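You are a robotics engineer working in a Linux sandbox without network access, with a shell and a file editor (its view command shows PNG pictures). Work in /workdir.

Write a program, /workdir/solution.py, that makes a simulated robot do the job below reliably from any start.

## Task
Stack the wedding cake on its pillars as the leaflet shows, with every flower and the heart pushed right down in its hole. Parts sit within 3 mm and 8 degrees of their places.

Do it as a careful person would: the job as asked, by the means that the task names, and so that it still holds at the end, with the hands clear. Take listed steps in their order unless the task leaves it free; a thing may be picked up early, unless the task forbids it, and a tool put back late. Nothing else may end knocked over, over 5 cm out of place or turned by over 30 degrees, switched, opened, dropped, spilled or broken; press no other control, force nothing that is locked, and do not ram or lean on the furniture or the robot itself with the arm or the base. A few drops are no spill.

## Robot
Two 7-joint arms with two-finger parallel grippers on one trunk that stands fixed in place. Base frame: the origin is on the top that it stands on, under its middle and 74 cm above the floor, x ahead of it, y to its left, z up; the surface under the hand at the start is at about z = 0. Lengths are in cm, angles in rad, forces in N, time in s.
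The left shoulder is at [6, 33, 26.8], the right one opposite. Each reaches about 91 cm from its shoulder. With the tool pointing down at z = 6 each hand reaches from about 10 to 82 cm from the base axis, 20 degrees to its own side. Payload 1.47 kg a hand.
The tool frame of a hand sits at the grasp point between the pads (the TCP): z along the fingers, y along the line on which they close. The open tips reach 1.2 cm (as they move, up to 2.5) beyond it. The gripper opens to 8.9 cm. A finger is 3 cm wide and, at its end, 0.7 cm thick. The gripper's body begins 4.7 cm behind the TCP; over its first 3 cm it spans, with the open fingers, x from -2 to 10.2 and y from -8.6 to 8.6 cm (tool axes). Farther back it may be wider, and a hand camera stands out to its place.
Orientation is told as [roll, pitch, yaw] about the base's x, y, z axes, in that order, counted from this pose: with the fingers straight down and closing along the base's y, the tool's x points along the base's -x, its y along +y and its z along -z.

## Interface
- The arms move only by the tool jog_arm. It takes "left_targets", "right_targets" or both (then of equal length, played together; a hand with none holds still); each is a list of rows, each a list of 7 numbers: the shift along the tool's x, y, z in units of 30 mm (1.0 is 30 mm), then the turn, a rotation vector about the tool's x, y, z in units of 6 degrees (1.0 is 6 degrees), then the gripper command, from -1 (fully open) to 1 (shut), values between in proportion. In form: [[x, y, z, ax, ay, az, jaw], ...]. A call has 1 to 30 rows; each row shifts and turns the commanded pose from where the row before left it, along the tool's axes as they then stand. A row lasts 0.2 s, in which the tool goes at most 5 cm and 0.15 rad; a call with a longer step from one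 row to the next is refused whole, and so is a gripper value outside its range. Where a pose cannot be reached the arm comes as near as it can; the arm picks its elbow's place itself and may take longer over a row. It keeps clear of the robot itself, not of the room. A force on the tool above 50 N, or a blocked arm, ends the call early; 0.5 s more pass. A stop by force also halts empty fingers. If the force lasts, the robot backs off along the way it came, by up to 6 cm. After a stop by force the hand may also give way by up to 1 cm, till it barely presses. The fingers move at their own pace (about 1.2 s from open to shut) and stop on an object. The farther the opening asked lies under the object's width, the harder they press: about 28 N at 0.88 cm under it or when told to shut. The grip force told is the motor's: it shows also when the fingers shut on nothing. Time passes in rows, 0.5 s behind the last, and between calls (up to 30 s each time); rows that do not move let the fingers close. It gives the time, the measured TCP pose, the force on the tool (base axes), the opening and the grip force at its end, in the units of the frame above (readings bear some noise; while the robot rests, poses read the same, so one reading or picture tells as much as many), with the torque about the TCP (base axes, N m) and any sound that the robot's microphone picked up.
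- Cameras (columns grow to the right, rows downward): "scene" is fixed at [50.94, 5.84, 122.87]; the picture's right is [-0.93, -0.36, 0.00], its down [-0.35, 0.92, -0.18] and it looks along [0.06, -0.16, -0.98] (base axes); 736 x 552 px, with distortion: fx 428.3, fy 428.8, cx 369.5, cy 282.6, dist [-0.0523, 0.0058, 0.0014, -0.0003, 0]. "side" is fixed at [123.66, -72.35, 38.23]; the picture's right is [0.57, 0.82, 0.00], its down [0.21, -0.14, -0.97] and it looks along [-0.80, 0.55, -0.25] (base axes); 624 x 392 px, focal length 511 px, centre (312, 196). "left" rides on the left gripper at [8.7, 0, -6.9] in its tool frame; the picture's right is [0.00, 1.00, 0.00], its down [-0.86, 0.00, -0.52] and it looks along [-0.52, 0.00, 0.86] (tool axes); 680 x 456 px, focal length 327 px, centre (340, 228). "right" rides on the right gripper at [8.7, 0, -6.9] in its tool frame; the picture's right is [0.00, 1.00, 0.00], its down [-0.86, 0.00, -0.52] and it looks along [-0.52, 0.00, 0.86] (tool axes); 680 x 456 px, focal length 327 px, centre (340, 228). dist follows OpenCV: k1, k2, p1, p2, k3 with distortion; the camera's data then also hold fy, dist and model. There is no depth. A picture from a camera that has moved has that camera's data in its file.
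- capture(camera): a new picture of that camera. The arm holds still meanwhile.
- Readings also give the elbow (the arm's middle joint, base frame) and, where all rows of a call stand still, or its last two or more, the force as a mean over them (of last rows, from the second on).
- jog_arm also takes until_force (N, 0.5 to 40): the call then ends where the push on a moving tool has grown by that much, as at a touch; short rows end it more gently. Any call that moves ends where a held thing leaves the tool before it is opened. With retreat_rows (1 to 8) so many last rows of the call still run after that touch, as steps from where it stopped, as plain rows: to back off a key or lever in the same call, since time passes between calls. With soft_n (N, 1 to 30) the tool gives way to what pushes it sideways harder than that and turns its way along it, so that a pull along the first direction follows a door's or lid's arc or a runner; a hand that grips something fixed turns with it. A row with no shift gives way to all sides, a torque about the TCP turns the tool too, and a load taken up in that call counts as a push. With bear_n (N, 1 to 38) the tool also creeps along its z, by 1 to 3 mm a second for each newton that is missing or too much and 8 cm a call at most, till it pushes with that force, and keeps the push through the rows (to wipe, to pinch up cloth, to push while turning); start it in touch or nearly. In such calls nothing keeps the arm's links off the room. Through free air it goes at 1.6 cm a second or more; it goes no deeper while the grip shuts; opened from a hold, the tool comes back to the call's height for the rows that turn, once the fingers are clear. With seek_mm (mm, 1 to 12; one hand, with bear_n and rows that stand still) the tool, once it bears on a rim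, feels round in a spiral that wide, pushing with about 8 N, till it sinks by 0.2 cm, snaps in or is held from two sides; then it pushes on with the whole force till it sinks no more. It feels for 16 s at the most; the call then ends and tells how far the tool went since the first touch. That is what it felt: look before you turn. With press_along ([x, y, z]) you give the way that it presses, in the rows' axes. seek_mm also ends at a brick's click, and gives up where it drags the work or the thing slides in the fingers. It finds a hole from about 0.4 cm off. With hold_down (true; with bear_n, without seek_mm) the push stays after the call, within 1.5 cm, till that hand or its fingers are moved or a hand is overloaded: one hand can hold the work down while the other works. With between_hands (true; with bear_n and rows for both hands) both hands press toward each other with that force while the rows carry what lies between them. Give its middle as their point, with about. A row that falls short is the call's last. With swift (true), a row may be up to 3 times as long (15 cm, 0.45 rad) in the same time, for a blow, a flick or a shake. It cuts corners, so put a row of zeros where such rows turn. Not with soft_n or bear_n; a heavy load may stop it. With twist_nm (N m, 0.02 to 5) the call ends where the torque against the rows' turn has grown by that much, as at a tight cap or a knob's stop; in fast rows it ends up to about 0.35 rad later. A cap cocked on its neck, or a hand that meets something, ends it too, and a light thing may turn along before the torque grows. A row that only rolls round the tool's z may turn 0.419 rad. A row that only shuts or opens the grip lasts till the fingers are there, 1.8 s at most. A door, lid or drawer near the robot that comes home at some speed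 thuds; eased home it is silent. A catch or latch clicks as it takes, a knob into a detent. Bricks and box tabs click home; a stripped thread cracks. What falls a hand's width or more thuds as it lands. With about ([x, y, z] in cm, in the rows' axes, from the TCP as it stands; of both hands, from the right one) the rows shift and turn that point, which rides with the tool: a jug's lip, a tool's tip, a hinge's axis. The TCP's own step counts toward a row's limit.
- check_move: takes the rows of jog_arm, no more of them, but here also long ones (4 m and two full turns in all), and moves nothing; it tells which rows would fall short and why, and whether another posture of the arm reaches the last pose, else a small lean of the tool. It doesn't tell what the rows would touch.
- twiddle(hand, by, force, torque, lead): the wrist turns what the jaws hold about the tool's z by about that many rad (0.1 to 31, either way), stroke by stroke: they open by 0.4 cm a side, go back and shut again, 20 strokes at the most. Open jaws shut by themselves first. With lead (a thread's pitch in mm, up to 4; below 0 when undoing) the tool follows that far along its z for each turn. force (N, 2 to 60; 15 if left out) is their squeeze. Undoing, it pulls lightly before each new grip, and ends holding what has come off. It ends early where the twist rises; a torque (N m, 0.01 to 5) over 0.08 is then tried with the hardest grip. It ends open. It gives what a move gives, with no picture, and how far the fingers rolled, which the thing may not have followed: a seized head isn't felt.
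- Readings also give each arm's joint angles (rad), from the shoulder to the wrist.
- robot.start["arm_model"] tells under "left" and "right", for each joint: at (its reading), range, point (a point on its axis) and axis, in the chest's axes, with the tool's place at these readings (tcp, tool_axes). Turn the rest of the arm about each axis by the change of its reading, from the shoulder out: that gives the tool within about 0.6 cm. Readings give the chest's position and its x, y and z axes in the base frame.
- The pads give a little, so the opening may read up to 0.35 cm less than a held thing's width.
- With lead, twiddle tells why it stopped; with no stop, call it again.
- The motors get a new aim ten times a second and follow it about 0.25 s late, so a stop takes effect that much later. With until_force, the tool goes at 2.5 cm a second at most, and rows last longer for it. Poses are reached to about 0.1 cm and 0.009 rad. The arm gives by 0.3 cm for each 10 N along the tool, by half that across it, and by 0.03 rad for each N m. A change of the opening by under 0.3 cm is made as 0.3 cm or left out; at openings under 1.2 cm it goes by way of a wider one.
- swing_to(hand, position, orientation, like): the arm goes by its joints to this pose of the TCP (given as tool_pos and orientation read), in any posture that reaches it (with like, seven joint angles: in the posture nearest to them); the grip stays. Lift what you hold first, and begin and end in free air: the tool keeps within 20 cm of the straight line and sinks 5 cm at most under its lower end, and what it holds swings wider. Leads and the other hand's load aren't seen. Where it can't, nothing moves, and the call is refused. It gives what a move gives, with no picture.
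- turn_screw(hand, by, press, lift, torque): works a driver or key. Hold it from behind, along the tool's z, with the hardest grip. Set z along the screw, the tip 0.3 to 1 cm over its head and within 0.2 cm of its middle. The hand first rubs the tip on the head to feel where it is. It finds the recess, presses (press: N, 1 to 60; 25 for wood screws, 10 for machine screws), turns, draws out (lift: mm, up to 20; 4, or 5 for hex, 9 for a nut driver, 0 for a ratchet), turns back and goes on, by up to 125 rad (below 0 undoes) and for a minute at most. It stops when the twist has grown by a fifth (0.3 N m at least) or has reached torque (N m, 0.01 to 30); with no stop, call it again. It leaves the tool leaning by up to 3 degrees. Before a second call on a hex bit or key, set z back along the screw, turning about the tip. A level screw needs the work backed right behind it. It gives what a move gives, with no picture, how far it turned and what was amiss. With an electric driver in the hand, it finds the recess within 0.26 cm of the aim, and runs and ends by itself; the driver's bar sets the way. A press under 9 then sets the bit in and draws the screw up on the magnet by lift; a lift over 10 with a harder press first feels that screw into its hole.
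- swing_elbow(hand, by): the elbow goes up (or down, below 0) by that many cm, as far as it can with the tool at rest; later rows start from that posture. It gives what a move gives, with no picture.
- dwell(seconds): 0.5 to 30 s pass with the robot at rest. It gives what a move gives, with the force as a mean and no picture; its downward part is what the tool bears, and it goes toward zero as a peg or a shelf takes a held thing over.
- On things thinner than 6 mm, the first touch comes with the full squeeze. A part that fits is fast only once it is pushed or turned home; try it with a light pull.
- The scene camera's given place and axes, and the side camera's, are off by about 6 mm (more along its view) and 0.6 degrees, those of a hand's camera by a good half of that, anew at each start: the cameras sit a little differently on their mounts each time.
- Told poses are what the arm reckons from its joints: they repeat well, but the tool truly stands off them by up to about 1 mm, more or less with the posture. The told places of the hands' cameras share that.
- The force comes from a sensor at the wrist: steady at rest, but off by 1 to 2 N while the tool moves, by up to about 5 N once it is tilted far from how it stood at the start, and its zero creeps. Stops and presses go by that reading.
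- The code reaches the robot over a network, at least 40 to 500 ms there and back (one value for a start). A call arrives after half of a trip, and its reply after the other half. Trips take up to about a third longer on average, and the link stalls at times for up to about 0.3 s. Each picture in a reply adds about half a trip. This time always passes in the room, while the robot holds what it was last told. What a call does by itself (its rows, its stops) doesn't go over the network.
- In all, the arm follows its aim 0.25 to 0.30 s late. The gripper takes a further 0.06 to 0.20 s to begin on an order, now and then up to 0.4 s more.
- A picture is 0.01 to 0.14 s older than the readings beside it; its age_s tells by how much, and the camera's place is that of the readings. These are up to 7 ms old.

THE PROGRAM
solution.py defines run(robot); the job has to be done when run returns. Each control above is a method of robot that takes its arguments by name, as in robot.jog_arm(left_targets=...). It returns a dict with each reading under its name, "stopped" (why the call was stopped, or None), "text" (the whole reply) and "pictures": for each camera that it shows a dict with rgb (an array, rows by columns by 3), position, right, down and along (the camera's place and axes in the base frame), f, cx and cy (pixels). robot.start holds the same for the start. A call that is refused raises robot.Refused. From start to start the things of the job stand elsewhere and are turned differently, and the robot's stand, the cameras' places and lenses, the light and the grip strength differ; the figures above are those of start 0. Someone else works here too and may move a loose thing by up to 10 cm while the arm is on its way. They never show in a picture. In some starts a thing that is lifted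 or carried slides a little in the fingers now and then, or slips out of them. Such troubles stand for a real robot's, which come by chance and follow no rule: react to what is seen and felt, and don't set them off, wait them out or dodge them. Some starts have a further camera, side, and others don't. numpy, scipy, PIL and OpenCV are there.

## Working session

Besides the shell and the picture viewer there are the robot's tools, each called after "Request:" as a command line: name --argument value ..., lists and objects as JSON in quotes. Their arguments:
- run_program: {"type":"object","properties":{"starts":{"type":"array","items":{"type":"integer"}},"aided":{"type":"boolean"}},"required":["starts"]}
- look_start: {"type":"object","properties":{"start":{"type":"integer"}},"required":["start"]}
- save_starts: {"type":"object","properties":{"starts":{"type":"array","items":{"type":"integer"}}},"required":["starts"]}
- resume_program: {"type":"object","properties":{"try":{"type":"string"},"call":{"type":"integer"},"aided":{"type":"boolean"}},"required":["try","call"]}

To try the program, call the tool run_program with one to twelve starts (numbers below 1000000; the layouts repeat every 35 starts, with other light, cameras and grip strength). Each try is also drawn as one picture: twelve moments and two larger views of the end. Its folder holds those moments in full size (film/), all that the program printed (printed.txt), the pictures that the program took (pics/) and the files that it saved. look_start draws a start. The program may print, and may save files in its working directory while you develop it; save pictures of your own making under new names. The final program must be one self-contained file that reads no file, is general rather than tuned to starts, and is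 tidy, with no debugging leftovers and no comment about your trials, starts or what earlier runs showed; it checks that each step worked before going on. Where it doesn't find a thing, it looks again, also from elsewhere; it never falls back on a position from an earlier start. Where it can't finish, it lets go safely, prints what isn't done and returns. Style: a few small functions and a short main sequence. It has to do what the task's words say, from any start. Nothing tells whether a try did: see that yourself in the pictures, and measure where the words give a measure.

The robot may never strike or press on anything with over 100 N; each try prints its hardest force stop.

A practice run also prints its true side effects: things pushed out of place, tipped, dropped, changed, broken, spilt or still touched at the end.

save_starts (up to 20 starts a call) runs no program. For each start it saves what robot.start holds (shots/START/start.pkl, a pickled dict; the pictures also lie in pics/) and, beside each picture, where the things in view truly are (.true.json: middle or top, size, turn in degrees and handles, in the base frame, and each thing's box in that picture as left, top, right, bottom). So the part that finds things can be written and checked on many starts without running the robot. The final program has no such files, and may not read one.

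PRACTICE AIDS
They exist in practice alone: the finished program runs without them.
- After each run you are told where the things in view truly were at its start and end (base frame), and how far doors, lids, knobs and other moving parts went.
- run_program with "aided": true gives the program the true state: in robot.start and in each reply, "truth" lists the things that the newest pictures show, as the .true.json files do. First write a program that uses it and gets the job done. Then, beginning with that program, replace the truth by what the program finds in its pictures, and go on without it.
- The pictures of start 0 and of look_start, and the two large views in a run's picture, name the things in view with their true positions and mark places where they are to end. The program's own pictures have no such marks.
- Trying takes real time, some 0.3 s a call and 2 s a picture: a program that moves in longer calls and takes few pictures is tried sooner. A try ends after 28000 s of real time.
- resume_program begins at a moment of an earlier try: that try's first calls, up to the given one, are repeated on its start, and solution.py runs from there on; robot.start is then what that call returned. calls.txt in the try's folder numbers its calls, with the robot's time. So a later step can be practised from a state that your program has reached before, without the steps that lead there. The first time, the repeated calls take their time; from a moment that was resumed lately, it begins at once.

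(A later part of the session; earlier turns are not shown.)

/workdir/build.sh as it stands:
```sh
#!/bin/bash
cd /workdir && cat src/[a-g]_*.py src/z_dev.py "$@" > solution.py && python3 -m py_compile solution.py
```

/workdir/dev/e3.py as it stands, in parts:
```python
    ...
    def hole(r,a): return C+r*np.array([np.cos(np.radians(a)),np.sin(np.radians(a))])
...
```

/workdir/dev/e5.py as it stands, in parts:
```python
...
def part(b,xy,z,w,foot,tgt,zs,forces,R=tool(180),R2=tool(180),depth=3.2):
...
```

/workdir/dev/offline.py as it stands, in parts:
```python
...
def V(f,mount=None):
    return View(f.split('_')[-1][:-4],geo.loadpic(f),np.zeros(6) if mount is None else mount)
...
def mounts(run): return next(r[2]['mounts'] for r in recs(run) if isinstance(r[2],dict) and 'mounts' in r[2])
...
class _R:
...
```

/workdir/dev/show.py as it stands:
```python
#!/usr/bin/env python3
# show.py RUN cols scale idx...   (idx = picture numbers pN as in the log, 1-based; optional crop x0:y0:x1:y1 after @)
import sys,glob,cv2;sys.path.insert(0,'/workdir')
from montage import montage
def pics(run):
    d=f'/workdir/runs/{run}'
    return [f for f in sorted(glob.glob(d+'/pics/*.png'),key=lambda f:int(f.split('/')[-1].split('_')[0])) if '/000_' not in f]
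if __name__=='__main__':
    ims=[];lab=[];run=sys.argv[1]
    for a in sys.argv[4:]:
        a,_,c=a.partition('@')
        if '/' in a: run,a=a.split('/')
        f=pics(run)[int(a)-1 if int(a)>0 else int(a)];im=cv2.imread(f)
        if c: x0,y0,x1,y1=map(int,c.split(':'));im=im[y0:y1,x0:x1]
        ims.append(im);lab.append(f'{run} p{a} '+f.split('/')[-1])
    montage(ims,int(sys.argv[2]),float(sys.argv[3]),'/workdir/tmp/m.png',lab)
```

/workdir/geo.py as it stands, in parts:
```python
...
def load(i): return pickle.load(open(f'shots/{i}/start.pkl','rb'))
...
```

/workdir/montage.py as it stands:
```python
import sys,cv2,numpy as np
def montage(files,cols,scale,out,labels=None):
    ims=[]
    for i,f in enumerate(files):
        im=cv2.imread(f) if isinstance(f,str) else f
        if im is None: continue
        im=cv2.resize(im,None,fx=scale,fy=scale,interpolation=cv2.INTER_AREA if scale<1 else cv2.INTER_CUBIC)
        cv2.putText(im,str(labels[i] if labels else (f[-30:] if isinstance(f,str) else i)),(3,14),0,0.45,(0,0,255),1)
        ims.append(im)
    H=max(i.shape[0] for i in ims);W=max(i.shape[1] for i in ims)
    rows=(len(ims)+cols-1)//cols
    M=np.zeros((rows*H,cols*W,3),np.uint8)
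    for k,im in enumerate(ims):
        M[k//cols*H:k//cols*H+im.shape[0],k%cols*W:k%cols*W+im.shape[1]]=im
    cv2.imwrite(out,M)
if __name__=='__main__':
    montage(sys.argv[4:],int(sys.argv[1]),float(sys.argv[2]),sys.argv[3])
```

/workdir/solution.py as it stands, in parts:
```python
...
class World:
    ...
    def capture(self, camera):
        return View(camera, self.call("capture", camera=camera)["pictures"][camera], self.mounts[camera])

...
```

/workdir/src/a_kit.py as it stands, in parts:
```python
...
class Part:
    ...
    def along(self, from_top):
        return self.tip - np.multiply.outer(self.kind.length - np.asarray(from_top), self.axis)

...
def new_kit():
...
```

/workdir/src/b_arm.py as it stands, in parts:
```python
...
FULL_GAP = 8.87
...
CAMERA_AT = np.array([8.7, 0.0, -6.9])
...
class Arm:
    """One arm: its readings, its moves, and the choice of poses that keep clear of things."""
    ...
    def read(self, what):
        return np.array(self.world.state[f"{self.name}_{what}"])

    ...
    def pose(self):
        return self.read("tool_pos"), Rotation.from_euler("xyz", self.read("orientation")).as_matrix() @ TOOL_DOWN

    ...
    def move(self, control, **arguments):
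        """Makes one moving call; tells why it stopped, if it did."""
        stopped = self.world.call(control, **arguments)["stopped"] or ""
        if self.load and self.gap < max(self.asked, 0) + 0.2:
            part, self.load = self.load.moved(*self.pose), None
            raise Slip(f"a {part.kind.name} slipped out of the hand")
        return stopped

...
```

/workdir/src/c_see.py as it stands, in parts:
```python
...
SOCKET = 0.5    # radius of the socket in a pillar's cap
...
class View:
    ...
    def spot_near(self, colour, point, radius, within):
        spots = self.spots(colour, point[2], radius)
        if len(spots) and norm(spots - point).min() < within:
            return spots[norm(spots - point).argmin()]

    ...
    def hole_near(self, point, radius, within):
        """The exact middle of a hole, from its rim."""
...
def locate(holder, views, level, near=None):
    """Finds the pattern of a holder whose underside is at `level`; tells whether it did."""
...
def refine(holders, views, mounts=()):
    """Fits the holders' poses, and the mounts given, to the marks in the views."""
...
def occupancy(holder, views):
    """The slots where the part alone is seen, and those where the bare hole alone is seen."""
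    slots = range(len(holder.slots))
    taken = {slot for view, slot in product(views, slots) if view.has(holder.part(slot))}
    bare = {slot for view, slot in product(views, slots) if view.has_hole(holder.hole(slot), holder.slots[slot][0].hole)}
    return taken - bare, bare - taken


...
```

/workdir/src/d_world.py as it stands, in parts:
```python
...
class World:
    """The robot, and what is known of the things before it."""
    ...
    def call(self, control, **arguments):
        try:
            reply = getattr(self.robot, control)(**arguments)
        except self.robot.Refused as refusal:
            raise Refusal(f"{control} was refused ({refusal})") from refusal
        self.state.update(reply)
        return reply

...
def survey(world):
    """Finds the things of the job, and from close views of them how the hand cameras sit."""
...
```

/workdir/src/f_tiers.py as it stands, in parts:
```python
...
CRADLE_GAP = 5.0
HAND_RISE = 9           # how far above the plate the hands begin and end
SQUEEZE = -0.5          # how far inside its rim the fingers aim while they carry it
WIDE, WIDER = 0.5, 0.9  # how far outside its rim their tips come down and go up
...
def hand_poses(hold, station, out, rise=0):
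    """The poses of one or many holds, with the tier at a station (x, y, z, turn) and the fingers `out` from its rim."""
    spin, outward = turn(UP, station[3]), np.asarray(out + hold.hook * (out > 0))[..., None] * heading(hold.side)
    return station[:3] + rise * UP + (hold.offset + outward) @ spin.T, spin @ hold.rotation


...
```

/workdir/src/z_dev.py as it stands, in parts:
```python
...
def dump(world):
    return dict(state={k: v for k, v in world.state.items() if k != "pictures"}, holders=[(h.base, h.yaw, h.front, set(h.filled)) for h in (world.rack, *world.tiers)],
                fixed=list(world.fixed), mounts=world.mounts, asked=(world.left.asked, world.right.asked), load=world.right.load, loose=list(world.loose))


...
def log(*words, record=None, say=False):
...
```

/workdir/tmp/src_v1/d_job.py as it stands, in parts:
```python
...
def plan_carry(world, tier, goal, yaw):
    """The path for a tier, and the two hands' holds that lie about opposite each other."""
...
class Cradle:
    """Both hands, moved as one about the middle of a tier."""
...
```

View /workdir/tmp/m2.png

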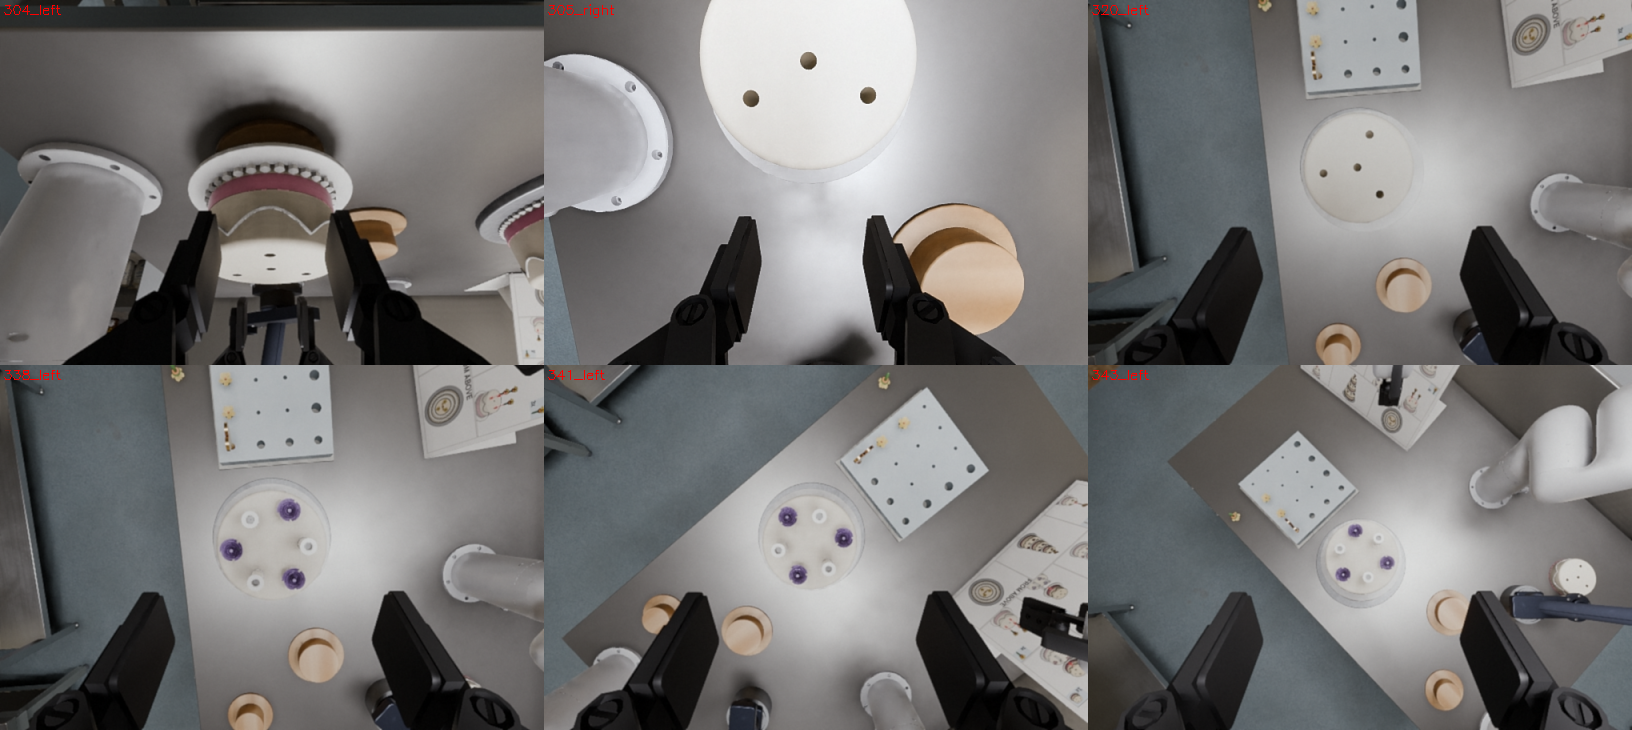

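```bash
cd /workdir && cat > tmp/peek.py <<'E'
import numpy as np
def run(robot):
    s=robot.start
    print({k:s[k] for k in s if k.startswith(('left_','right_')) and 'joint' not in k and 'elbow' not in k}, s.get('stopped'))
    for cam in ('left','right','scene','side'):
        try: r=robot.capture(camera=cam)
        except robot.Refused: continue
        for t in r.get('truth',[]):
            if 'tier' in str(t.get('name','')) or 'short' in str(t.get('name','')): print(cam,{k:t[k] for k in t if k!='box'})
E
cp tmp/peek.py solution.py; sed -n 1,3p runs/037_start342458/calls.txt; cat src/z_dev.py | head -60
```

```text
1 4.5 s swing_to
2 4.7 s capture
3 8.7 s swing_to
import pickle as _pickle
import time as _time
_LOG = {"calls": 0, "t": 0, "records": [], "shots": 0, "began": _time.time(), "truth": None}
np.set_printoptions(suppress=True, legacy="1.25")
_plain_call = World.call


def _counted(self, control, **arguments):
    try:
        reply = _plain_call(self, control, **arguments)
    except Refusal as error:
        log("REFUSED", control, str(error)[20:70], np.round(arguments.get("position", 0), 1), np.round(arguments.get("like", 0), 2))
        raise
    if _LOG["t"] > 1000:
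        raise TimeoutError("practice limit")
    _LOG["calls"] += 1
    _LOG["shots"] += control == "capture"
    _LOG["t"] = reply.get("t") or _LOG["t"]
    if control == "capture" and reply.get("truth") is not None:
        _LOG["records"].append((_LOG["shots"], ("truth",), reply["truth"]))
    if reply.get("stopped") and "changed by as much as was asked" not in reply["stopped"]:
        log("STOPPED", control, reply["stopped"][:200], "gap", reply.get("right_finger_gap"), "load", bool(self.right.load))
    if reply.get("sound"):
        log("SOUND", reply["sound"], say=True)
    return reply


World.call = _counted


def dump(world):
    return dict(state={k: v for k, v in world.state.items() if k != "pictures"}, holders=[(h.base, h.yaw, h.front, set(h.filled)) for h in (world.rack, *world.tiers)],
                fixed=list(world.fixed), mounts=world.mounts, asked=(world.left.asked, world.right.asked), load=world.right.load, loose=list(world.loose))


def _plain(v):
    return dict(vars(v), kind=v.kind.name) if isinstance(v, Part) else [_plain(x) for x in v] if isinstance(v, list) else v


def log(*words, record=None, say=False):
    stamp = f"[{_LOG['calls']}|p{_LOG['shots']}|{_LOG['t']:.0f}s|{(_time.time() - _LOG['began']) / 60:.0f}m]"
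    with open("log.txt", "a") as file:
        print(stamp, *words, file=file)
    if say:
        print(stamp, *words)
    if record is not None:
        _LOG["records"].append((_LOG["shots"], tuple(map(str, words[:2])), {k: _plain(v) for k, v in record.items()}))
        _pickle.dump(_LOG["records"], open("records.pkl", "wb"))


_job = run


def run(robot):
    import traceback
    try:
        _job(robot)
    except Exception:
        log("CRASH", traceback.format_exc()[-1200:])
        print("CRASH", traceback.format_exc()[-120:])
```

Request:
resume_program --try "037_start342458" --call 279 --aided true

```text
start 342458: the program ran to its end; ended at 488 s after 4 calls; force stops 0; side effects: none; picture: runs/038_start342458/film.png
truly, at the start (base frame, cm): bottom cake tier middle [43.6, -10.9, 4.4], turned 135.0 degrees; large sugar rose middle [65.9, -40.2, 3.6], turned 135.0 degrees; large sugar rose middle [61.7, -35.9, 3.6], turned 135.0 degrees; large sugar rose middle [57.4, -31.7, 3.6], turned 135.0 degrees; long cake pillar middle [61.9, -44.1, 7.4], turned 135.0 degrees; long cake pillar middle [57.7, -39.9, 7.4], turned 135.0 degrees; long cake pillar middle [53.5, -35.6, 7.4], turned 135.0 degrees; middle cake tier middle [19.2, 2.6, 7.0], turned 136.0 degrees; small sugar rose middle [69.9, -36.2, 3.4], turned 135.0 degrees; small sugar rose middle [65.6, -32.0, 3.4], turned 135.0 degrees; small sugar rose middle [61.4, -27.7, 3.4], turned 135.0 degrees; short cake pillar middle [57.1, -23.5, 6.6], turned 135.0 degrees; short cake pillar middle [53.2, -27.4, 6.6], turned 135.0 degrees; short cake pillar middle [49.2, -31.4, 6.6], turned 135.0 degrees; top cake tier middle [21.2, 22.8, 6.7], turned 136.0 degrees; yellow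 sugar daisy middle [79.5, -23.7, 2.0], turned 136.0 degrees
truly, at the end (base frame, cm): bottom cake tier middle [43.6, -10.8, 4.4], turned 135.0 degrees; large sugar rose middle [48.8, -5.5, 8.7], turned 137.0 degrees; large sugar rose middle [36.4, -8.9, 8.7], turned 135.0 degrees; large sugar rose middle [45.6, -18.1, 8.7], turned 135.0 degrees; long cake pillar middle [42.0, -5.1, 7.8], turned 136.0 degrees; long cake pillar middle [49.4, -12.4, 7.7], turned 135.0 degrees; long cake pillar middle [39.3, -15.1, 7.7], turned 136.0 degrees; middle cake tier middle [43.5, -10.8, 17.3], turned 135.0 degrees; small sugar rose middle [47.2, -7.1, 21.0], turned 135.0 degrees; small sugar rose middle [44.9, -15.9, 21.0], turned 137.0 degrees; short cake pillar middle [42.4, -6.7, 20.5], turned 150.0 degrees; short cake pillar middle [47.7, -12.0, 20.5], turned 150.0 degrees; short cake pillar middle [40.5, -13.9, 20.5], turned 149.0 degrees; top cake tier middle [43.9, -11.5, 29.5], turned 140.0 degrees; yellow sugar daisy middle [79.5, -23.7, 2.0], turned 136.0 degrees; yellow sugar daisy middle [69.6, -28.0, 3.2], turned 135.0 degrees
5.0, 'tilt': 0, 'foot_top_z': [0.0, 8.7]}
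right {'name': 'middle cake tier', 'centre': [43.5, -10.8, 17.3], 'size': [18.6, 18.6, 7.8], 'yaw': 135.0, 'tilt': 0, 'foot_top_z': [13.4, 21.2]}
right {'name': 'short cake pillar', 'centre': [42.4, -6.7, 20.5], 'size': [2.0, 2.0, 11.5], 'yaw': 150.0, 'tilt': 1, 'foot_top_z': [14.7, 26.2]}
right {'name': 'short cake pillar', 'centre': [47.7, -12.0, 20.5], 'size': [2.0, 2.0, 11.5], 'yaw': 150.0, 'tilt': 1, 'foot_top_z': [14.7, 26.2]}
right {'name': 'short cake pillar', 'centre': [40.5, -13.9, 20.5], 'size': [2.0, 2.0, 11.5], 'yaw': 149.0, 'tilt': 1, 'foot_top_z': [14.7, 26.2]}
right {'name': 'top cake tier', 'centre': [43.9, -11.5, 29.5], 'size': [13.6, 13.6, 7.1], 'yaw': 140.0, 'tilt': 7, 'foot_top_z': [24.8, 34.1]}
scene {'name': 'bottom cake tier', 'centre': [43.6, -10.8, 4.4], 'size': [25.0, 25.0, 8.7], 'yaw': 135.0, 'tilt': 0, 'foot_top_z': [0.0, 8.7]}
scene {'name': 'middle cake tier', 'centre': [43.5, -10.8, 17.3], 'size': [18.6, 18.6, 7.8], 'yaw': 135.0, 'tilt': 0, 'foot_top_z': [13.4, 21.2]}
scene {'name': 'short cake pillar', 'centre': [42.4, -6.7, 20.5], 'size': [2.0, 2.0, 11.5], 'yaw': 150.0, 'tilt': 1, 'foot_top_z': [14.7, 26.2]}
scene {'name': 'short cake pillar', 'centre': [47.7, -12.0, 20.5], 'size': [2.0, 2.0, 11.5], 'yaw': 150.0, 'tilt': 1, 'foot_top_z': [14.7, 26.2]}
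scene {'name': 'short cake pillar', 'centre': [40.5, -13.9, 20.5], 'size': [2.0, 2.0, 11.5], 'yaw': 149.0, 'tilt': 1, 'foot_top_z': [14.7, 26.2]}
scene {'name': 'top cake tier', 'centre': [43.9, -11.5, 29.5], 'size': [13.6, 13.6, 7.1], 'yaw': 140.0, 'tilt': 7, 'foot_top_z': [24.8, 34.1]}
side {'name': 'bottom cake tier', 'centre': [43.6, -10.8, 4.4], 'size': [25.0, 25.0, 8.7], 'yaw': 135.0, 'tilt': 0, 'foot_top_z': [0.0, 8.7]}
side {'name': 'middle cake tier', 'centre': [43.5, -10.8, 17.3], 'size': [18.6, 18.6, 7.8], 'yaw': 135.0, 'tilt': 0, 'foot_top_z': [13.4, 21.2]}
side {'name': 'short cake pillar', 'centre': [42.4, -6.7, 20.5], 'size': [2.0, 2.0, 11.5], 'yaw': 150.0, 'tilt': 1, 'foot_top_z': [14.7, 26.2]}
side {'name': 'short cake pillar', 'centre': [47.7, -12.0, 20.5], 'size': [2.0, 2.0, 11.5], 'yaw': 150.0, 'tilt': 1, 'foot_top_z': [14.7, 26.2]}
side {'name': 'short cake pillar', 'centre': [40.5, -13.9, 20.5], 'size': [2.0, 2.0, 11.5], 'yaw': 149.0, 'tilt': 1, 'foot_top_z': [14.7, 26.2]}
side {'name': 'top cake tier', 'centre': [43.9, -11.5, 29.5], 'size': [13.6, 13.6, 7.1], 'yaw': 140.0, 'tilt': 7, 'foot_top_z': [24.8, 34.1]}
```

```bash
cd /workdir; head -c 1200 runs/038_start342458/printed.txt; ls runs/038_start342458/pics; python3 - <<'E'
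import sys,cv2,glob
sys.path[:0]=['/workdir','/workdir/dev']
from montage import montage
F=sorted(glob.glob('runs/038_start342458/pics/*.png'))
ims=[cv2.resize(cv2.imread(f),(736,500)) for f in F[-4:]]
montage(ims,2,1,'/workdir/tmp/m2.png',[f[-14:] for f in F[-4:]])
E
```

```text
{'left_tool_pos': [41.78, -8.9, 46.34], 'left_orientation': [-0.002, 0.459, 2.28], 'left_contact_force': [1.7, -0.2, -1.0], 'left_moment': [-0.04, 0.18, -0.06], 'left_finger_gap': 8.89, 'left_finger_force': 0.1, 'right_tool_pos': [39.94, -35.94, 38.8], 'right_orientation': [-0.002, -0.001, -3.142], 'right_contact_force': [0.3, -0.3, 0.2], 'right_moment': [0.06, 0.03, 0.02], 'right_finger_gap': 4.99, 'right_finger_force': 0.1} None
left {'name': 'bottom cake tier', 'centre': [43.6, -10.8, 4.4], 'size': [25.0, 25.0, 8.7], 'yaw': 135.0, 'tilt': 0, 'foot_top_z': [0.0, 8.7]}
left {'name': 'middle cake tier', 'centre': [43.5, -10.8, 17.3], 'size': [18.6, 18.6, 7.8], 'yaw': 135.0, 'tilt': 0, 'foot_top_z': [13.4, 21.2]}
left {'name': 'short cake pillar', 'centre': [42.4, -6.7, 20.5], 'size': [2.0, 2.0, 11.5], 'yaw': 150.0, 'tilt': 1, 'foot_top_z': [14.7, 26.2]}
left {'name': 'short cake pillar', 'centre': [47.7, -12.0, 20.5], 'size': [2.0, 2.0, 11.5], 'yaw': 150.0, 'tilt': 1, 'foot_top_z': [14.7, 26.2]}
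left {'name': 'short cake pillar', 'centre': [40.5, -13.9, 20.5], 'size': [2.0, 2.0, 11.5], 'yaw': 149.0, 'tilt': 1, 'foot_top_z': [14.7, 26.2]}
left {'name': 'top cake tier', 'centre': [43321_left.json
321_left.png
322_left.json
322_left.png
323_right.json
323_right.png
324_scene.json
324_scene.png
325_side.json
325_side.png
```

View /workdir/tmp/m2.png

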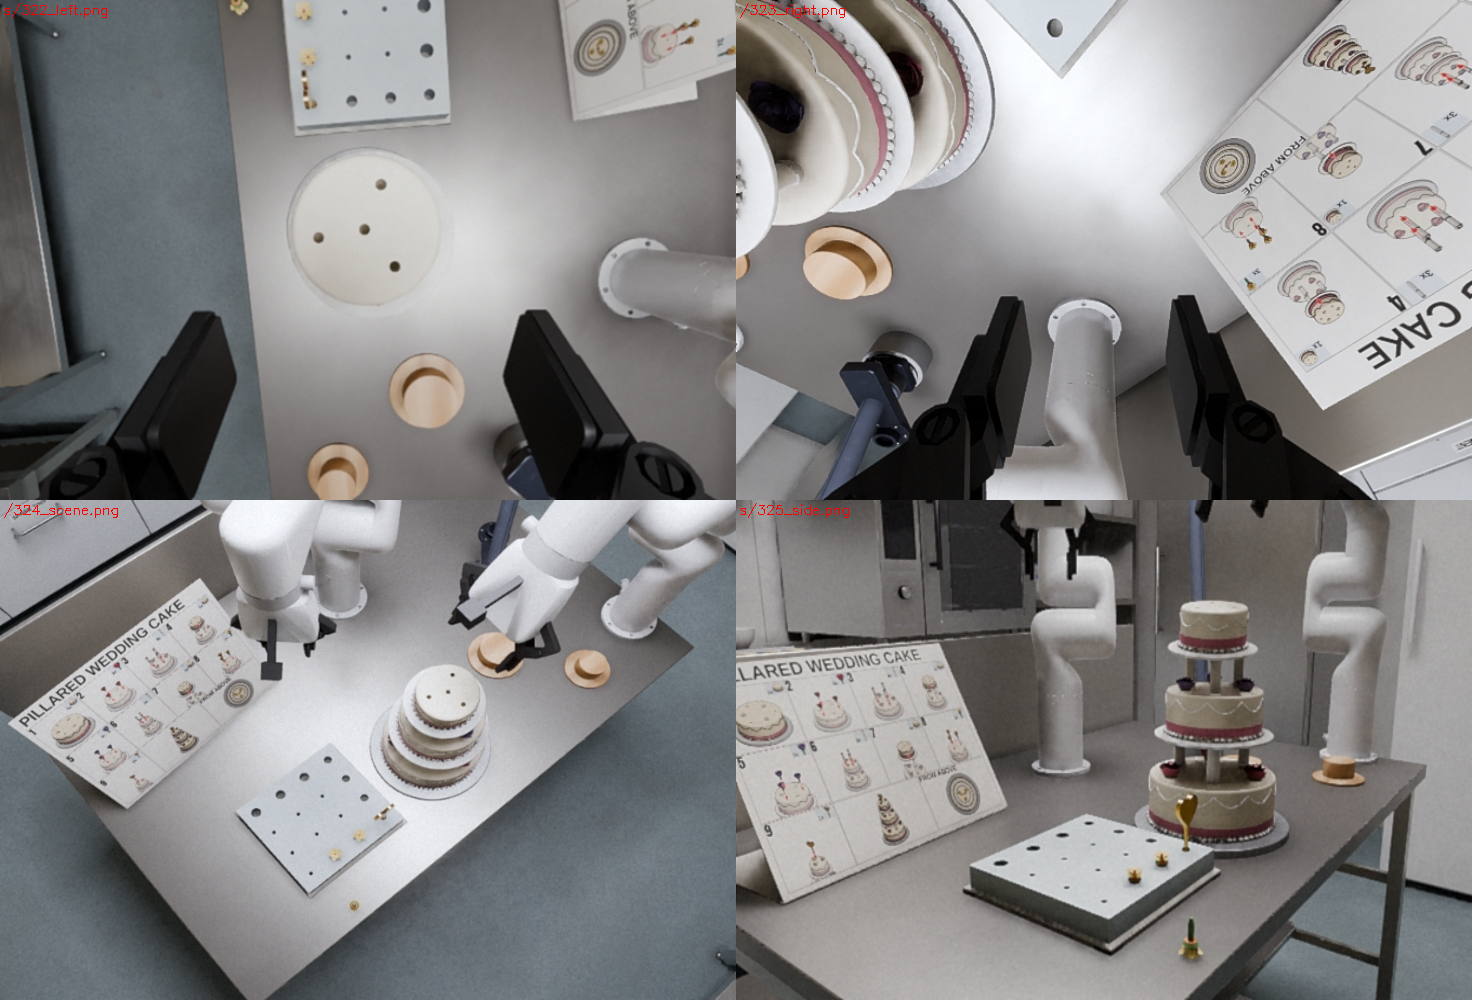

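```bash
cd /workdir && ./build.sh; cat dev/offline.py; ls runs/037_start342458/pics/*.png | xargs -n1 basename | tr '\n' ' '; echo; grep -h -A9 "carry top" runs/02[4-7]_start*/log.txt | cut -c1-200 | head -40
```

```text
import sys,time;sys.path.insert(0,'/workdir')
exec(open('/workdir/solution.py').read())
import geo,glob,os,pickle
def V(f,mount=None):
    return View(f.split('_')[-1][:-4],geo.loadpic(f),np.zeros(6) if mount is None else mount)
sys.path.insert(0,'/workdir/dev')
from show import pics
from montage import montage
def recs(run): return pickle.load(open(f'/workdir/runs/{run}'+'/records.pkl','rb'))
@cache
def mounts(run): return next(r[2]['mounts'] for r in recs(run) if isinstance(r[2],dict) and 'mounts' in r[2])
def PV(run,n):
    f=pics(run)[n-1];v=V(f);v.mount=mounts(run)[v.camera];return v
KINDS={k.name:k for k in (RED,PURPLE,DAISY,HEART,LONG,SHORT)}
def mkpart(d): return Part(KINDS[d['kind']],d['tip'],d['axis'],d['face'])
def draw(v,parts,half=60,k=3,at=None):
    c=v.pixel(parts[0].tip*.7+.3*parts[0].head if at is None else at);M=np.array([[k,0,k*(half-c[0])],[0,k,k*(half-c[1])]])
    im=cv2.warpAffine(np.ascontiguousarray(v.picture['rgb'][...,::-1]),M,(2*half*k,2*half*k),flags=cv2.INTER_CUBIC)
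    for p,col in zip(parts,((0,0,255),(255,128,0),(0,255,255))):
        K=p.kind;side=unit(np.cross(p.axis,p.tip-v.frame[0]))
        for s in(-1,1):
            up=np.r_[0,np.linspace(2.2*K.shank,K.length-K.head,10)];r=np.r_[K.tip,[K.shank]*9,K.width/2]
            for u in v.pixel(p.tip-up[:,None]*p.axis+s*r[:,None]*side): cv2.circle(im,tuple(np.round(M@[*u,1]).astype(int)),1,col,-1)
    return im
def hovers(run,kinds=None,half=None,k=None):
    ims=[];lab=[]
    for n,w,r in recs(run):
        if w[0]!='hover' or (kinds and w[1] not in kinds): continue
        views=[PV(run,n-1),PV(run,n)];P,R=r['pose'];p=mkpart(r['load']).moved(P,R);t=time.time();f=refit(p,views,1.0)
        print(run,n,w[1],((f.tip-p.tip)@R).round(2),((f.head-p.head)@R).round(2),[outline_score(v,p.kind,f.tip[None],f.axis[None])[0].round(2) for v in views],round(time.time()-t,2))
        for v in views: ims.append(draw(v,[f,p],*((half,k) if half else (45,3) if p.kind.shank<.5 else (68,2))));lab.append(f'{run} p{n}')
    return ims,lab
class _R:
    class Refused(Exception): pass
def restore(run,key='RETRY',nth=0):
    r=[r[2] for r in recs(run) if r[1][0]==key][nth];rob=_R();rob.start=r['state'];w=World(rob)
    for h,(b,y,f,fl) in zip((w.rack,*w.tiers),r['holders']): h.base,h.yaw,h.front,h.filled=b,y,f,set(fl)
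    w.fixed=r['fixed'];w.left.asked,w.right.asked=r['asked'];w.right.load=r['load'] and mkpart(r['load']);w.loose=[mkpart(p) for p in r['loose']];return w
def nearest(arm,q,solids):
    (c,),rad=arm.body(np.array(q)[None]);d=np.array([[clearance(c[None,i:i+1],rad[i],[s])[0] for s in solids] for i in range(len(c))]);i,j=np.unravel_index(d.argmin(),d.shape)
    p,R=[v[0] for v in arm.chain.forward(np.array(q)[None])[:2]]
    return round(float(d.min()),2),((c[i]-p)@R).round(1).tolist(),np.round(solids[j][:5],1).tolist()
000_left.png 000_right.png 000_scene.png 000_side.png 002_right.png 005_left.png 007_right.png 010_right.png 012_right.png 015_left.png 017_left.png 020_left.png 022_left.png 025_right.png 028_right.png 030_right.png 035_right.png 045_right.png 046_left.png 052_right.png 056_right.png 065_right.png 066_left.png 072_right.png 076_right.png 084_right.png 085_left.png 091_right.png 096_right.png 105_right.png 106_left.png 113_right.png 116_right.png 125_right.png 126_left.png 133_right.png 136_right.png 144_right.png 145_left.png 151_right.png 154_right.png 163_left.png 164_right.png 182_left.png 186_right.png 194_right.png 195_left.png 201_right.png 204_right.png 212_right.png 213_left.png 218_right.png 221_right.png 229_right.png 230_left.png 235_right.png 244_right.png 252_right.png 253_left.png 259_right.png 262_right.png 270_right.png 271_left.png 276_right.png 279_right.png 287_right.png 288_left.png 293_right.png 296_right.png 304_left.png 305_right.png 320_left.png 338_left.png 341_left.png 343_left.png 
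[276|p72|435s|37m] carry top tier [24.56 26.92  4.  ] spin -4.0 [(50.0, 0.6, [-20.0, 0.0], 0.38, 6.5), (230.0, 2.2, [-16.0, 12.0], 0.66, 12.2)]
[277|p72|435s|37m]   check every row is in reach
[281|p74|441s|38m]   forces [array([0. , 0.2, 0.6]), array([ 0.6, -0.3,  0.1])]
[284|p74|445s|38m]   forces [array([ 5. ,  4.5, -0.2]), array([-3.7, -3.8, -0.3])]
[287|p74|459s|39m]   forces [array([ 7.2,  3.6, -0.2]), array([-6.2, -3.3, -0.6])]
[289|p74|464s|39m]   forces [array([ 7.3,  3.7, -0.2]), array([-6.4, -3.5, -0.5])]
[291|p74|466s|40m]   forces [array([7.1, 3.6, 1.7]), array([-7. , -4.1,  4.5])]
[298|p75|480s|41m]   placed True [-0.05 -0.03  0.  ] -0.1
[304|p78|490s|41m]   stem daisy [ 76.12 -18.07   1.14] [-0.92 -0.2  -0.34] 1.43
[304|p78|490s|41m] examine daisy (array([ 76.47, -17.96,   1.2 ]), array([-0.94, -0.21, -0.27]))
--
[258|p65|390s|34m] carry top tier [25.28 27.21  4.  ] spin 6.0 [(50.0, 0.8, [-20.0, 0.0], 0.38, 7.2), (230.0, 1.5, [-16.0, 12.0], 0.66, 12.4)]
[259|p65|390s|34m]   check every row is in reach
[263|p67|395s|34m]   forces [array([0. , 0.1, 0.7]), array([0.2, 0.6, 0.1])]
[266|p67|400s|34m]   forces [array([ 3.9,  6.1, -0.4]), array([-3.6, -5.5, -1.1])]
[269|p67|413s|35m]   forces [array([ 4.5,  5.3, -0.8]), array([-4.5, -4.5, -0.9])]
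[271|p67|417s|36m]   forces [array([ 4.7,  4.9, -0.2]), array([-3.9, -4.6, -0.7])]
[273|p67|420s|36m]   forces [array([4. , 6. , 1.9]), array([-3.9, -5.1,  2.4])]
[280|p68|434s|37m]   placed True [-0.06 -0.03  0.  ] -0.5
[283|p69|438s|37m] spotted
[285|p70|440s|37m] spotted ('yellow', 77.0, -19.0, 1.0)
--
[269|p65|425s|35m] carry top tier [21.13 22.79  4.  ] spin -1.0 [(45.0, 1.2, [-25.0, 0.0], 0.5, 5.3), (235.0, 2.1, [-16.0, 12.0], 0.66, 12.8)]
[270|p65|425s|35m]   check every row is in reach
[274|p67|432s|36m]   forces [array([0.2, 0.1, 0.3]), array([-0.1,  0.7,  0.3])]
[277|p67|436s|36m]   forces [array([ 4.5,  6.7, -1.3]), array([-4.3, -5.7, -0.7])]
[280|p67|450s|37m]   forces [array([ 4.6,  6.3, -1. ]), array([-4.5, -5.3, -0.2])]
[282|p67|454s|37m]   forces [array([ 4.1,  6.6, -1.1]), array([-3.9, -5.5, -0.4])]
[284|p67|457s|38m]   forces [array([4.2, 6.8, 0.7]), array([-3.9, -6.2,  0.6])]
[291|p68|471s|39m]   placed True [0.   0.05 0.  ] -0.6
[294|p69|475s|39m] spotted
[296|p70|478s|39m] spotted ('yellow', 79.0, -24.0, 0.0)
--
[303|p83|460s|37m] carry top tier [25.44 28.36  4.  ] spin -0.0 [(50.0, 0.3, [-20.0, 0.0], 0.38, 7.4), (230.0, 1.6, [-20.0, 12.0], 0.81, 11.9)]
[304|p83|460s|37m]   check every row is in reach
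[308|p85|466s|38m]   forces [array([ 0.7,  0.1, -0.4]), array([ 0.4, -0.4,  0.4])]
[311|p85|470s|38m]   forces [array([ 5.2,  5.7, -1.1]), array([-4.2, -6.2, -0.8])]
[314|p85|484s|39m]   forces [array([ 5.8,  4.2, -1.3]), array([-4.9, -3.8, -0.6])]
[316|p85|488s|39m]   forces [array([ 5.5,  3.9, -1.6]), array([-4.3, -3.7, -0.6])]
[318|p85|490s|40m]   forces [array([ 5.3,  3.7, -0.1]), array([-5.2, -3.6,  2.5])]
```

```bash
cd /workdir && grep -h "placed" runs/*/log.txt | awk '{$1="";print}' | sort | uniq | head -150 | cut -c1-60 | column -c 200
```

```text
bash: column: command not found
```

```bash
cd /workdir && cat > tmp/s1.py <<'E'
exec(open('/workdir/dev/offline.py').read())
import json
d='/workdir/runs/037_start342458/pics/'
M={'left':np.zeros(6),'right':np.zeros(6)}
def W(n): return V(d+n+'.png',M[n.split('_')[1]])
views=[W(n) for n in('002_right','005_left')]
rack,T=new_kit()
for h,l in zip((rack,*T),(0,0,4,4)): print(locate(h,views,l))
views+=[W(n) for n in '015_left 017_left 020_left 022_left 025_right 028_right 030_right'.split()]
for _ in range(2): refine([rack,*T],views,[M['left'],M['right']])
print([(h.base.round(2),round(h.yaw,1)) for h in (rack,*T)],{k:v.round(2) for k,v in M.items()})
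b,m,t=T
fixed0=(t.base.copy(),t.yaw)
m.base=np.array([*b.base[:2],14.35]);m.yaw=b.yaw
v=[W('182_left')];print(locate(m,v,14.35,m.base));refine([m],v);print('middle',m.base.round(2),round(m.yaw,1))
m.filled=set(range(6));v=[W('296_right')];print(occupancy(m,v))
for k in range(3,6):
    p=m.part(k).along(0);print(k,p.round(2),v[0].hole_near(p,SOCKET,0.8),v[0].spot_near('dark',p,SOCKET,0.8))
for n in('304_left','305_right'):
    v=W(n);print(n,[(None if (q:=v.hole_near(t.hole(k),.35,.8)) is None else (q-t.hole(k)).round(2)) for k in range(4)])
t.base=np.array([*m.base[:2],m.part(5).along(0)[2]]);t.yaw=m.yaw
v=[W('320_left')];print(locate(t,v,t.base[2],t.base));refine([t],v);print('top',t.base.round(2),round(t.yaw,1))
pickle.dump((M,[(h.base,h.yaw) for h in (rack,b,m)],fixed0),open('/workdir/tmp/s342458.pkl','wb'))
E
python3 tmp/s1.py; grep -h "placed" runs/*/log.txt | python3 -c "
import sys,re,numpy as np
A=[]
for l in sys.stdin:
    n=re.findall(r'-?\d+\.?\d*',l.split('placed')[1])
    if len(n)==4: A.append([float(x) for x in n])
A=np.array(A);print(len(A),np.percentile(np.hypot(A[:,0],A[:,1]),[50,90,97,100]),np.percentile(abs(A[:,3]),[50,90,97,100]))"; cat runs/037_start342458/pics/305_right.json | head -c 600
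```

```text
True
True
True
True
[(array([ 61.51, -31.8 ,   0.  ]), 135.1), (array([ 43.56, -10.86,   0.  ]), 15.2), (array([19.23,  2.5 ,  4.  ]), 16.4), (array([21.2 , 22.66,  4.  ]), 16.5)] {'left': array([-0.07,  0.19,  0.18, -0.3 ,  0.3 ,  0.14]), 'right': array([ 0.19, -0.07, -0.3 , -0.1 ,  0.31,  0.28])}
True
middle [ 43.57 -10.95  14.35] 15.4
({0, 1, 2, 3, 4, 5}, set())
3 [42.43 -6.83 26.2 ] None None
4 [ 40.57 -13.99  26.2 ] [ 40.48118953 -13.78605946  26.2       ] [ 40.45401765 -13.81213542  26.2       ]
5 [ 47.7  -12.02  26.2 ] None None
304_left [None, None, None, None]
305_right [array([-0.04,  0.12,  0.  ]), None, array([-0.03,  0.12,  0.  ]), array([-0.03,  0.12,  0.  ])]
True
top [ 44.4  -11.64  26.2 ] 20.2
103 [ 0.08246211 26.0439892  30.41729362 39.87834625] [ 0.3   1.08  9.2  12.2 ]
{"position": [18.95, 20.52, 22.39], "right": [0.7078, -0.7064, 0.0037], "down": [-0.6935, -0.6939, 0.1933], "along": [-0.134, -0.1394, -0.9811], "f": 327.3, "cx": 340.0, "cy": 228.0, "age_s": 0.038}
```

Request:
save_starts --starts '[342458]'

```text
shots/342458: start.pkl, pics/000_scene.true.json, pics/000_right.true.json, pics/000_left.true.json, pics/000_side.true.json
```

```bash
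cd /workdir && grep "placed" runs/*/log.txt | awk -F'placed' '{split($2,a,/[][ ]+/); if (a[2]!="True" || a[3]^2+a[4]^2>0.06) print}' | cut -c1-140 | tail -20; cat build.sh; ls dev tmp | tr '\n' ' ' | cut -c1-1500
```

```text
runs/010_start6/log.txt:[338|p53]   placed off [0.04 0.06 0.  ] -0.3
runs/014_start40/log.txt:[139|p40|204s|11m]   placed False False [-26.84  12.92 -10.35] 0.5
runs/014_start40/log.txt:[155|p44|228s|12m]   placed False False [-26.87  12.93 -10.35] 0.4
runs/014_start40/log.txt:[170|p48|251s|14m]   placed False False [-26.82  12.91 -10.35] 0.5
runs/014_start40/log.txt:[185|p52|274s|15m]   placed False False [-26.84  12.95 -10.35] 0.4
runs/014_start52/log.txt:[142|p40|234s|13m]   placed False False [-26.42  15.04 -10.35] -9.2
runs/014_start52/log.txt:[160|p44|269s|14m]   placed False False [-26.43  15.06 -10.35] -9.2
runs/014_start52/log.txt:[178|p48|305s|16m]   placed False False [-26.45  15.06 -10.35] -9.2
runs/014_start52/log.txt:[196|p52|341s|18m]   placed False False [-26.44  15.04 -10.35] -9.2
runs/014_start56/log.txt:[142|p40|210s|11m]   placed False False [-18.85  16.72 -10.35] 0.2
runs/014_start56/log.txt:[159|p44|240s|13m]   placed False False [-18.82  16.7  -10.35] 0.2
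runs/014_start56/log.txt:[176|p48|270s|14m]   placed False False [-18.8   16.71 -10.35] 0.2
runs/014_start56/log.txt:[193|p52|297s|16m]   placed False False [-18.81  16.7  -10.35] 0.2
runs/014_start63/log.txt:[145|p40|240s|13m]   placed False False [-20.01  16.66 -10.35] 3.6
runs/014_start63/log.txt:[160|p44|269s|14m]   placed False False [-20.    16.63 -10.35] 3.6
runs/014_start63/log.txt:[175|p48|296s|16m]   placed False False [-20.02  16.65 -10.35] 3.6
runs/014_start63/log.txt:[190|p52|324s|17m]   placed False False [-20.02  16.66 -10.35] 3.6
runs/018_start126/log.txt:[273|p69|482s|38m]   placed True False [ -8.69  38.92 -22.2 ] 12.2
runs/018_start45/log.txt:[186|p40|340s|28m]   placed True False [-23.03  14.42 -10.35] 1.9
runs/021_start196/log.txt:[150|p40|261s|19m]   placed False [-18.78  16.69 -10.35] 0.1
#!/bin/bash
cd /workdir && cat src/[a-g]_*.py src/z_dev.py "$@" > solution.py && python3 -m py_compile solution.py
dev: base0.py brief.py e1.py e2.py e3.py e4.py e5.py ed.py ends.py explore1.py explore2.py explore3.py feas.py handov.py kin0.py meas1.py meas2.py mkresume.py mock.py mock_strays.py offline.py overlay.py pole.py release.py show.py  tmp: a.txt b.txt b1.py b75.txt b87.txt b91.txt b98.txt corr0.pkl d_job.py drop.py e.py e1.py e2.py eq.py exp1.py exp2.py m.png m1.png m2.png m3.png ma.txt mb.txt mock_all.txt mock_new15.txt mock_old15.txt o1.txt o2.txt old_solution.py peek.py q1.py q10.py q11.py q12.py q13.py q14.py q15.py q2.py q3.py q4.py q5.py q6.py q6a.txt q6b.txt q7.py q8.py q9.py r1.py r10.py r2.py r3.py r4.py r5.py r6.py r7.py r8.py r9.py release.py release_028.py release_029.py release_036.py res.py rod.py s1.py s342458.pkl scenA.py sights.pkl src_027 src_028 src_v1 t1.py t2.py t3.py t4.py t5.py t6.py z1.py z2.py z3.py z4.py z5.py z6.py z7.py z8.py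 
```

```bash
cd /workdir && cat dev/mkresume.py; cat > tmp/s2.py <<'E'
exec(open('/workdir/dev/offline.py').read())
import json,base64,zlib
d='/workdir/runs/037_start342458/pics/'
start=pickle.load(open('/workdir/shots/342458/start.pkl','rb'));start.pop('pictures');start.pop('truth',None)
rob=_R();rob.start=start;w=World(rob)
seq=iter('002_right 005_left 007_right 010_right 012_right 015_left 017_left 020_left 022_left 025_right 028_right 030_right'.split())
Arm.look=lambda s,*a,**k:V(d+next(seq)+'.png',w.mounts[s.name]);Arm.lift=lambda s:None
os.chdir('/tmp');survey(w)
b,m,t=w.tiers
w.rack.filled&={12,13,14,15};b.filled=set(range(6));m.filled=set(range(6));m.seated=True
m.base=np.array([*b.base[:2],b.part(5).along(0)[2]]);m.yaw=b.yaw
v=[V(d+'182_left.png',w.mounts['left'])];m.filled=set();locate(m,v,m.base[2],m.base);refine([m],v);m.filled=set(range(6))
goal=np.array([*m.base[:2],m.part(5).along(0)[2]])
for i,(path,grips) in zip(range(3),plan_carry(w,t,goal,m.yaw)):
    print(path[0].round(2),path[-1].round(2))
    for a,h in grips.items():
        p,R=hand_poses(h,path[0],WIDE,HAND_RISE);print('  ',a.name,h.side,np.degrees(np.arcsin(h.rotation[2,:2])).round(),round(h.hook,2),(p+R@CAMERA_AT).round(2))
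D=dict(start=start,holders=[(h.base,h.yaw,h.front,h.filled) for h in (w.rack,*w.tiers)],fixed=w.fixed,mounts=w.mounts)
open('/workdir/tmp/w342458.txt','w').write(base64.b64encode(zlib.compress(pickle.dumps(D))).decode())
E
python3 tmp/s2.py
```

```text
"""python3 dev/mkresume.py RUN KEY NTH BODY.py -> tmp/res.py : defines resumed(robot) giving the World of that record"""
import sys,pickle,base64
exec(open('/workdir/dev/offline.py').read())
run,key,nth,body=sys.argv[1:5]
r=[r[2] for r in recs(run) if r[1][0]==key][int(nth)]
first=[r[2] for r in recs(run) if r[1][0]=='survey'][0]
blob=base64.b64encode(pickle.dumps((r,first['holders']))).decode()
open('/workdir/tmp/res.py','w').write(f'''
import base64 as _b64
_REC, _SURVEYED = _pickle.loads(_b64.b64decode("{blob}"))
def resumed(robot):
    r=_REC; start=dict(r['state']); start.update({{k: v for k, v in robot.start.items() if k != 'arm_model' and v is not None}}); robot.start=start; w=World(robot)
    kinds={{k.name:k for k in (RED,PURPLE,DAISY,HEART,LONG,SHORT)}}; mk=lambda d: Part(kinds[d['kind']],d['tip'],d['axis'],d['face'])
    for h,(b,y,f,fl) in zip((w.rack,*w.tiers),r['holders']): h.base,h.yaw,h.front,h.filled=b,y,f,set(fl)
    w.fixed=list(r['fixed']);w.mounts=r['mounts'];w.left.asked,w.right.asked=r['asked'];w.right.load=r['load'] and mk(r['load']);w.loose=[mk(p) for p in r['loose']]
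    return w
'''+open(body).read())
[21.2  22.66  4.    0.  ] [ 43.57 -10.95  26.2   -1.04]
   left 45.0 [-25.   0.] 0.5 [35.18 36.64 15.43]
   right 225.0 [20.  0.] 0.38 [19.05 20.52 22.46]
[21.2  22.66  4.    0.  ] [ 43.57 -10.95  26.2   -1.04]
   left 45.0 [-25.   0.] 0.5 [35.18 36.64 15.43]
   right 225.0 [26.  0.] 0.52 [18.24 19.7  22.84]
[21.2  22.66  4.    0.  ] [ 43.57 -10.95  26.2   -1.04]
   left 45.0 [-25.   0.] 0.5 [35.18 36.64 15.43]
   right 230.0 [14.  0.] 0.23 [19.96 21.19 21.97]
```

```bash
cd /workdir && cat > tmp/harness.py <<E
import base64 as _b64, zlib as _zlib
_D=_pickle.loads(_zlib.decompress(_b64.b64decode("$(cat tmp/w342458.txt)")))
def resumed(robot):
    start=dict(_D['start']); start.update({k: v for k, v in robot.start.items() if k != 'arm_model' and v is not None}); robot.start=start; w=World(robot)
    for h,(b,y,f,fl) in zip((w.rack,*w.tiers),_D['holders']): h.base,h.yaw,h.front,h.filled=b.copy(),y,f,set(fl)
    w.fixed=list(_D['fixed']);w.mounts=_D['mounts'];w.unseen.clear();w.tiers[1].seated=True
    w.left.asked,w.right.asked=(CRADLE_GAP if a.gap<6 else FULL_GAP for a in (w.left,w.right))
    return w
def peek(w,what,hands=None,cams=('side',)):
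    w.call('dwell',seconds=0.5);F=[a.read('contact_force').tolist() for a in (w.left,w.right)]
    for cam in cams: r=w.call('capture',camera=cam)
    T={t['name']:t for t in r.get('truth',[])}
    log(what,*[(k[:3],T[k]['centre'],T[k]['yaw'],T[k]['tilt']) for k in ('top cake tier','middle cake tier') if k in T],'F',F,
        hands and [(a.pose[0]-hands.aims[a][0]).round(2).tolist() for a in hands.grips] or '',say=True)
E
cat > tmp/x1.py <<'E'
def run(robot):
    w=resumed(robot);b,m,t=w.tiers
    goal=np.array([*m.base[:2],m.part(5).along(0)[2]])
    path,grips=next(plan_carry(w,t,goal,m.yaw));hands=Cradle(w,grips)
    hands.move(path[:1],WIDE,until_force=4);peek(w,'down',hands)
    hands.move(path[:1],SQUEEZE,0.3);peek(w,'squeezed',hands,('left','right','side'))
    hands.move([path[0]+[0,0,1.5,0]],SQUEEZE,0.4);peek(w,'lifted',hands)
    hands.move(path[1:-1],SQUEEZE);peek(w,'over',hands,('left','right','side'))
    hands.move([path[-1]+[0,0,1.3,0]],SQUEEZE,0.3);peek(w,'+1.3',hands,('left','right','side'))
    for z in (0.7,0.3,-0.2):
        hands.move([path[-1]+[0,0,z,0]],SQUEEZE,0.3);peek(w,z,hands)
    left=w.left;station=path[-1]
    hands.move([np.array([*station[:2], left.pose[0][2] - grips[left].offset[2], station[3]])], WIDER, 0.3);peek(w,'out',hands,('left','right','side'))
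    hands.move([station + [0, 0, HAND_RISE, 0]], WIDER + 0.5);peek(w,'up',hands)
E
./build.sh tmp/harness.py tmp/x1.py
```

```text
(no output)
```

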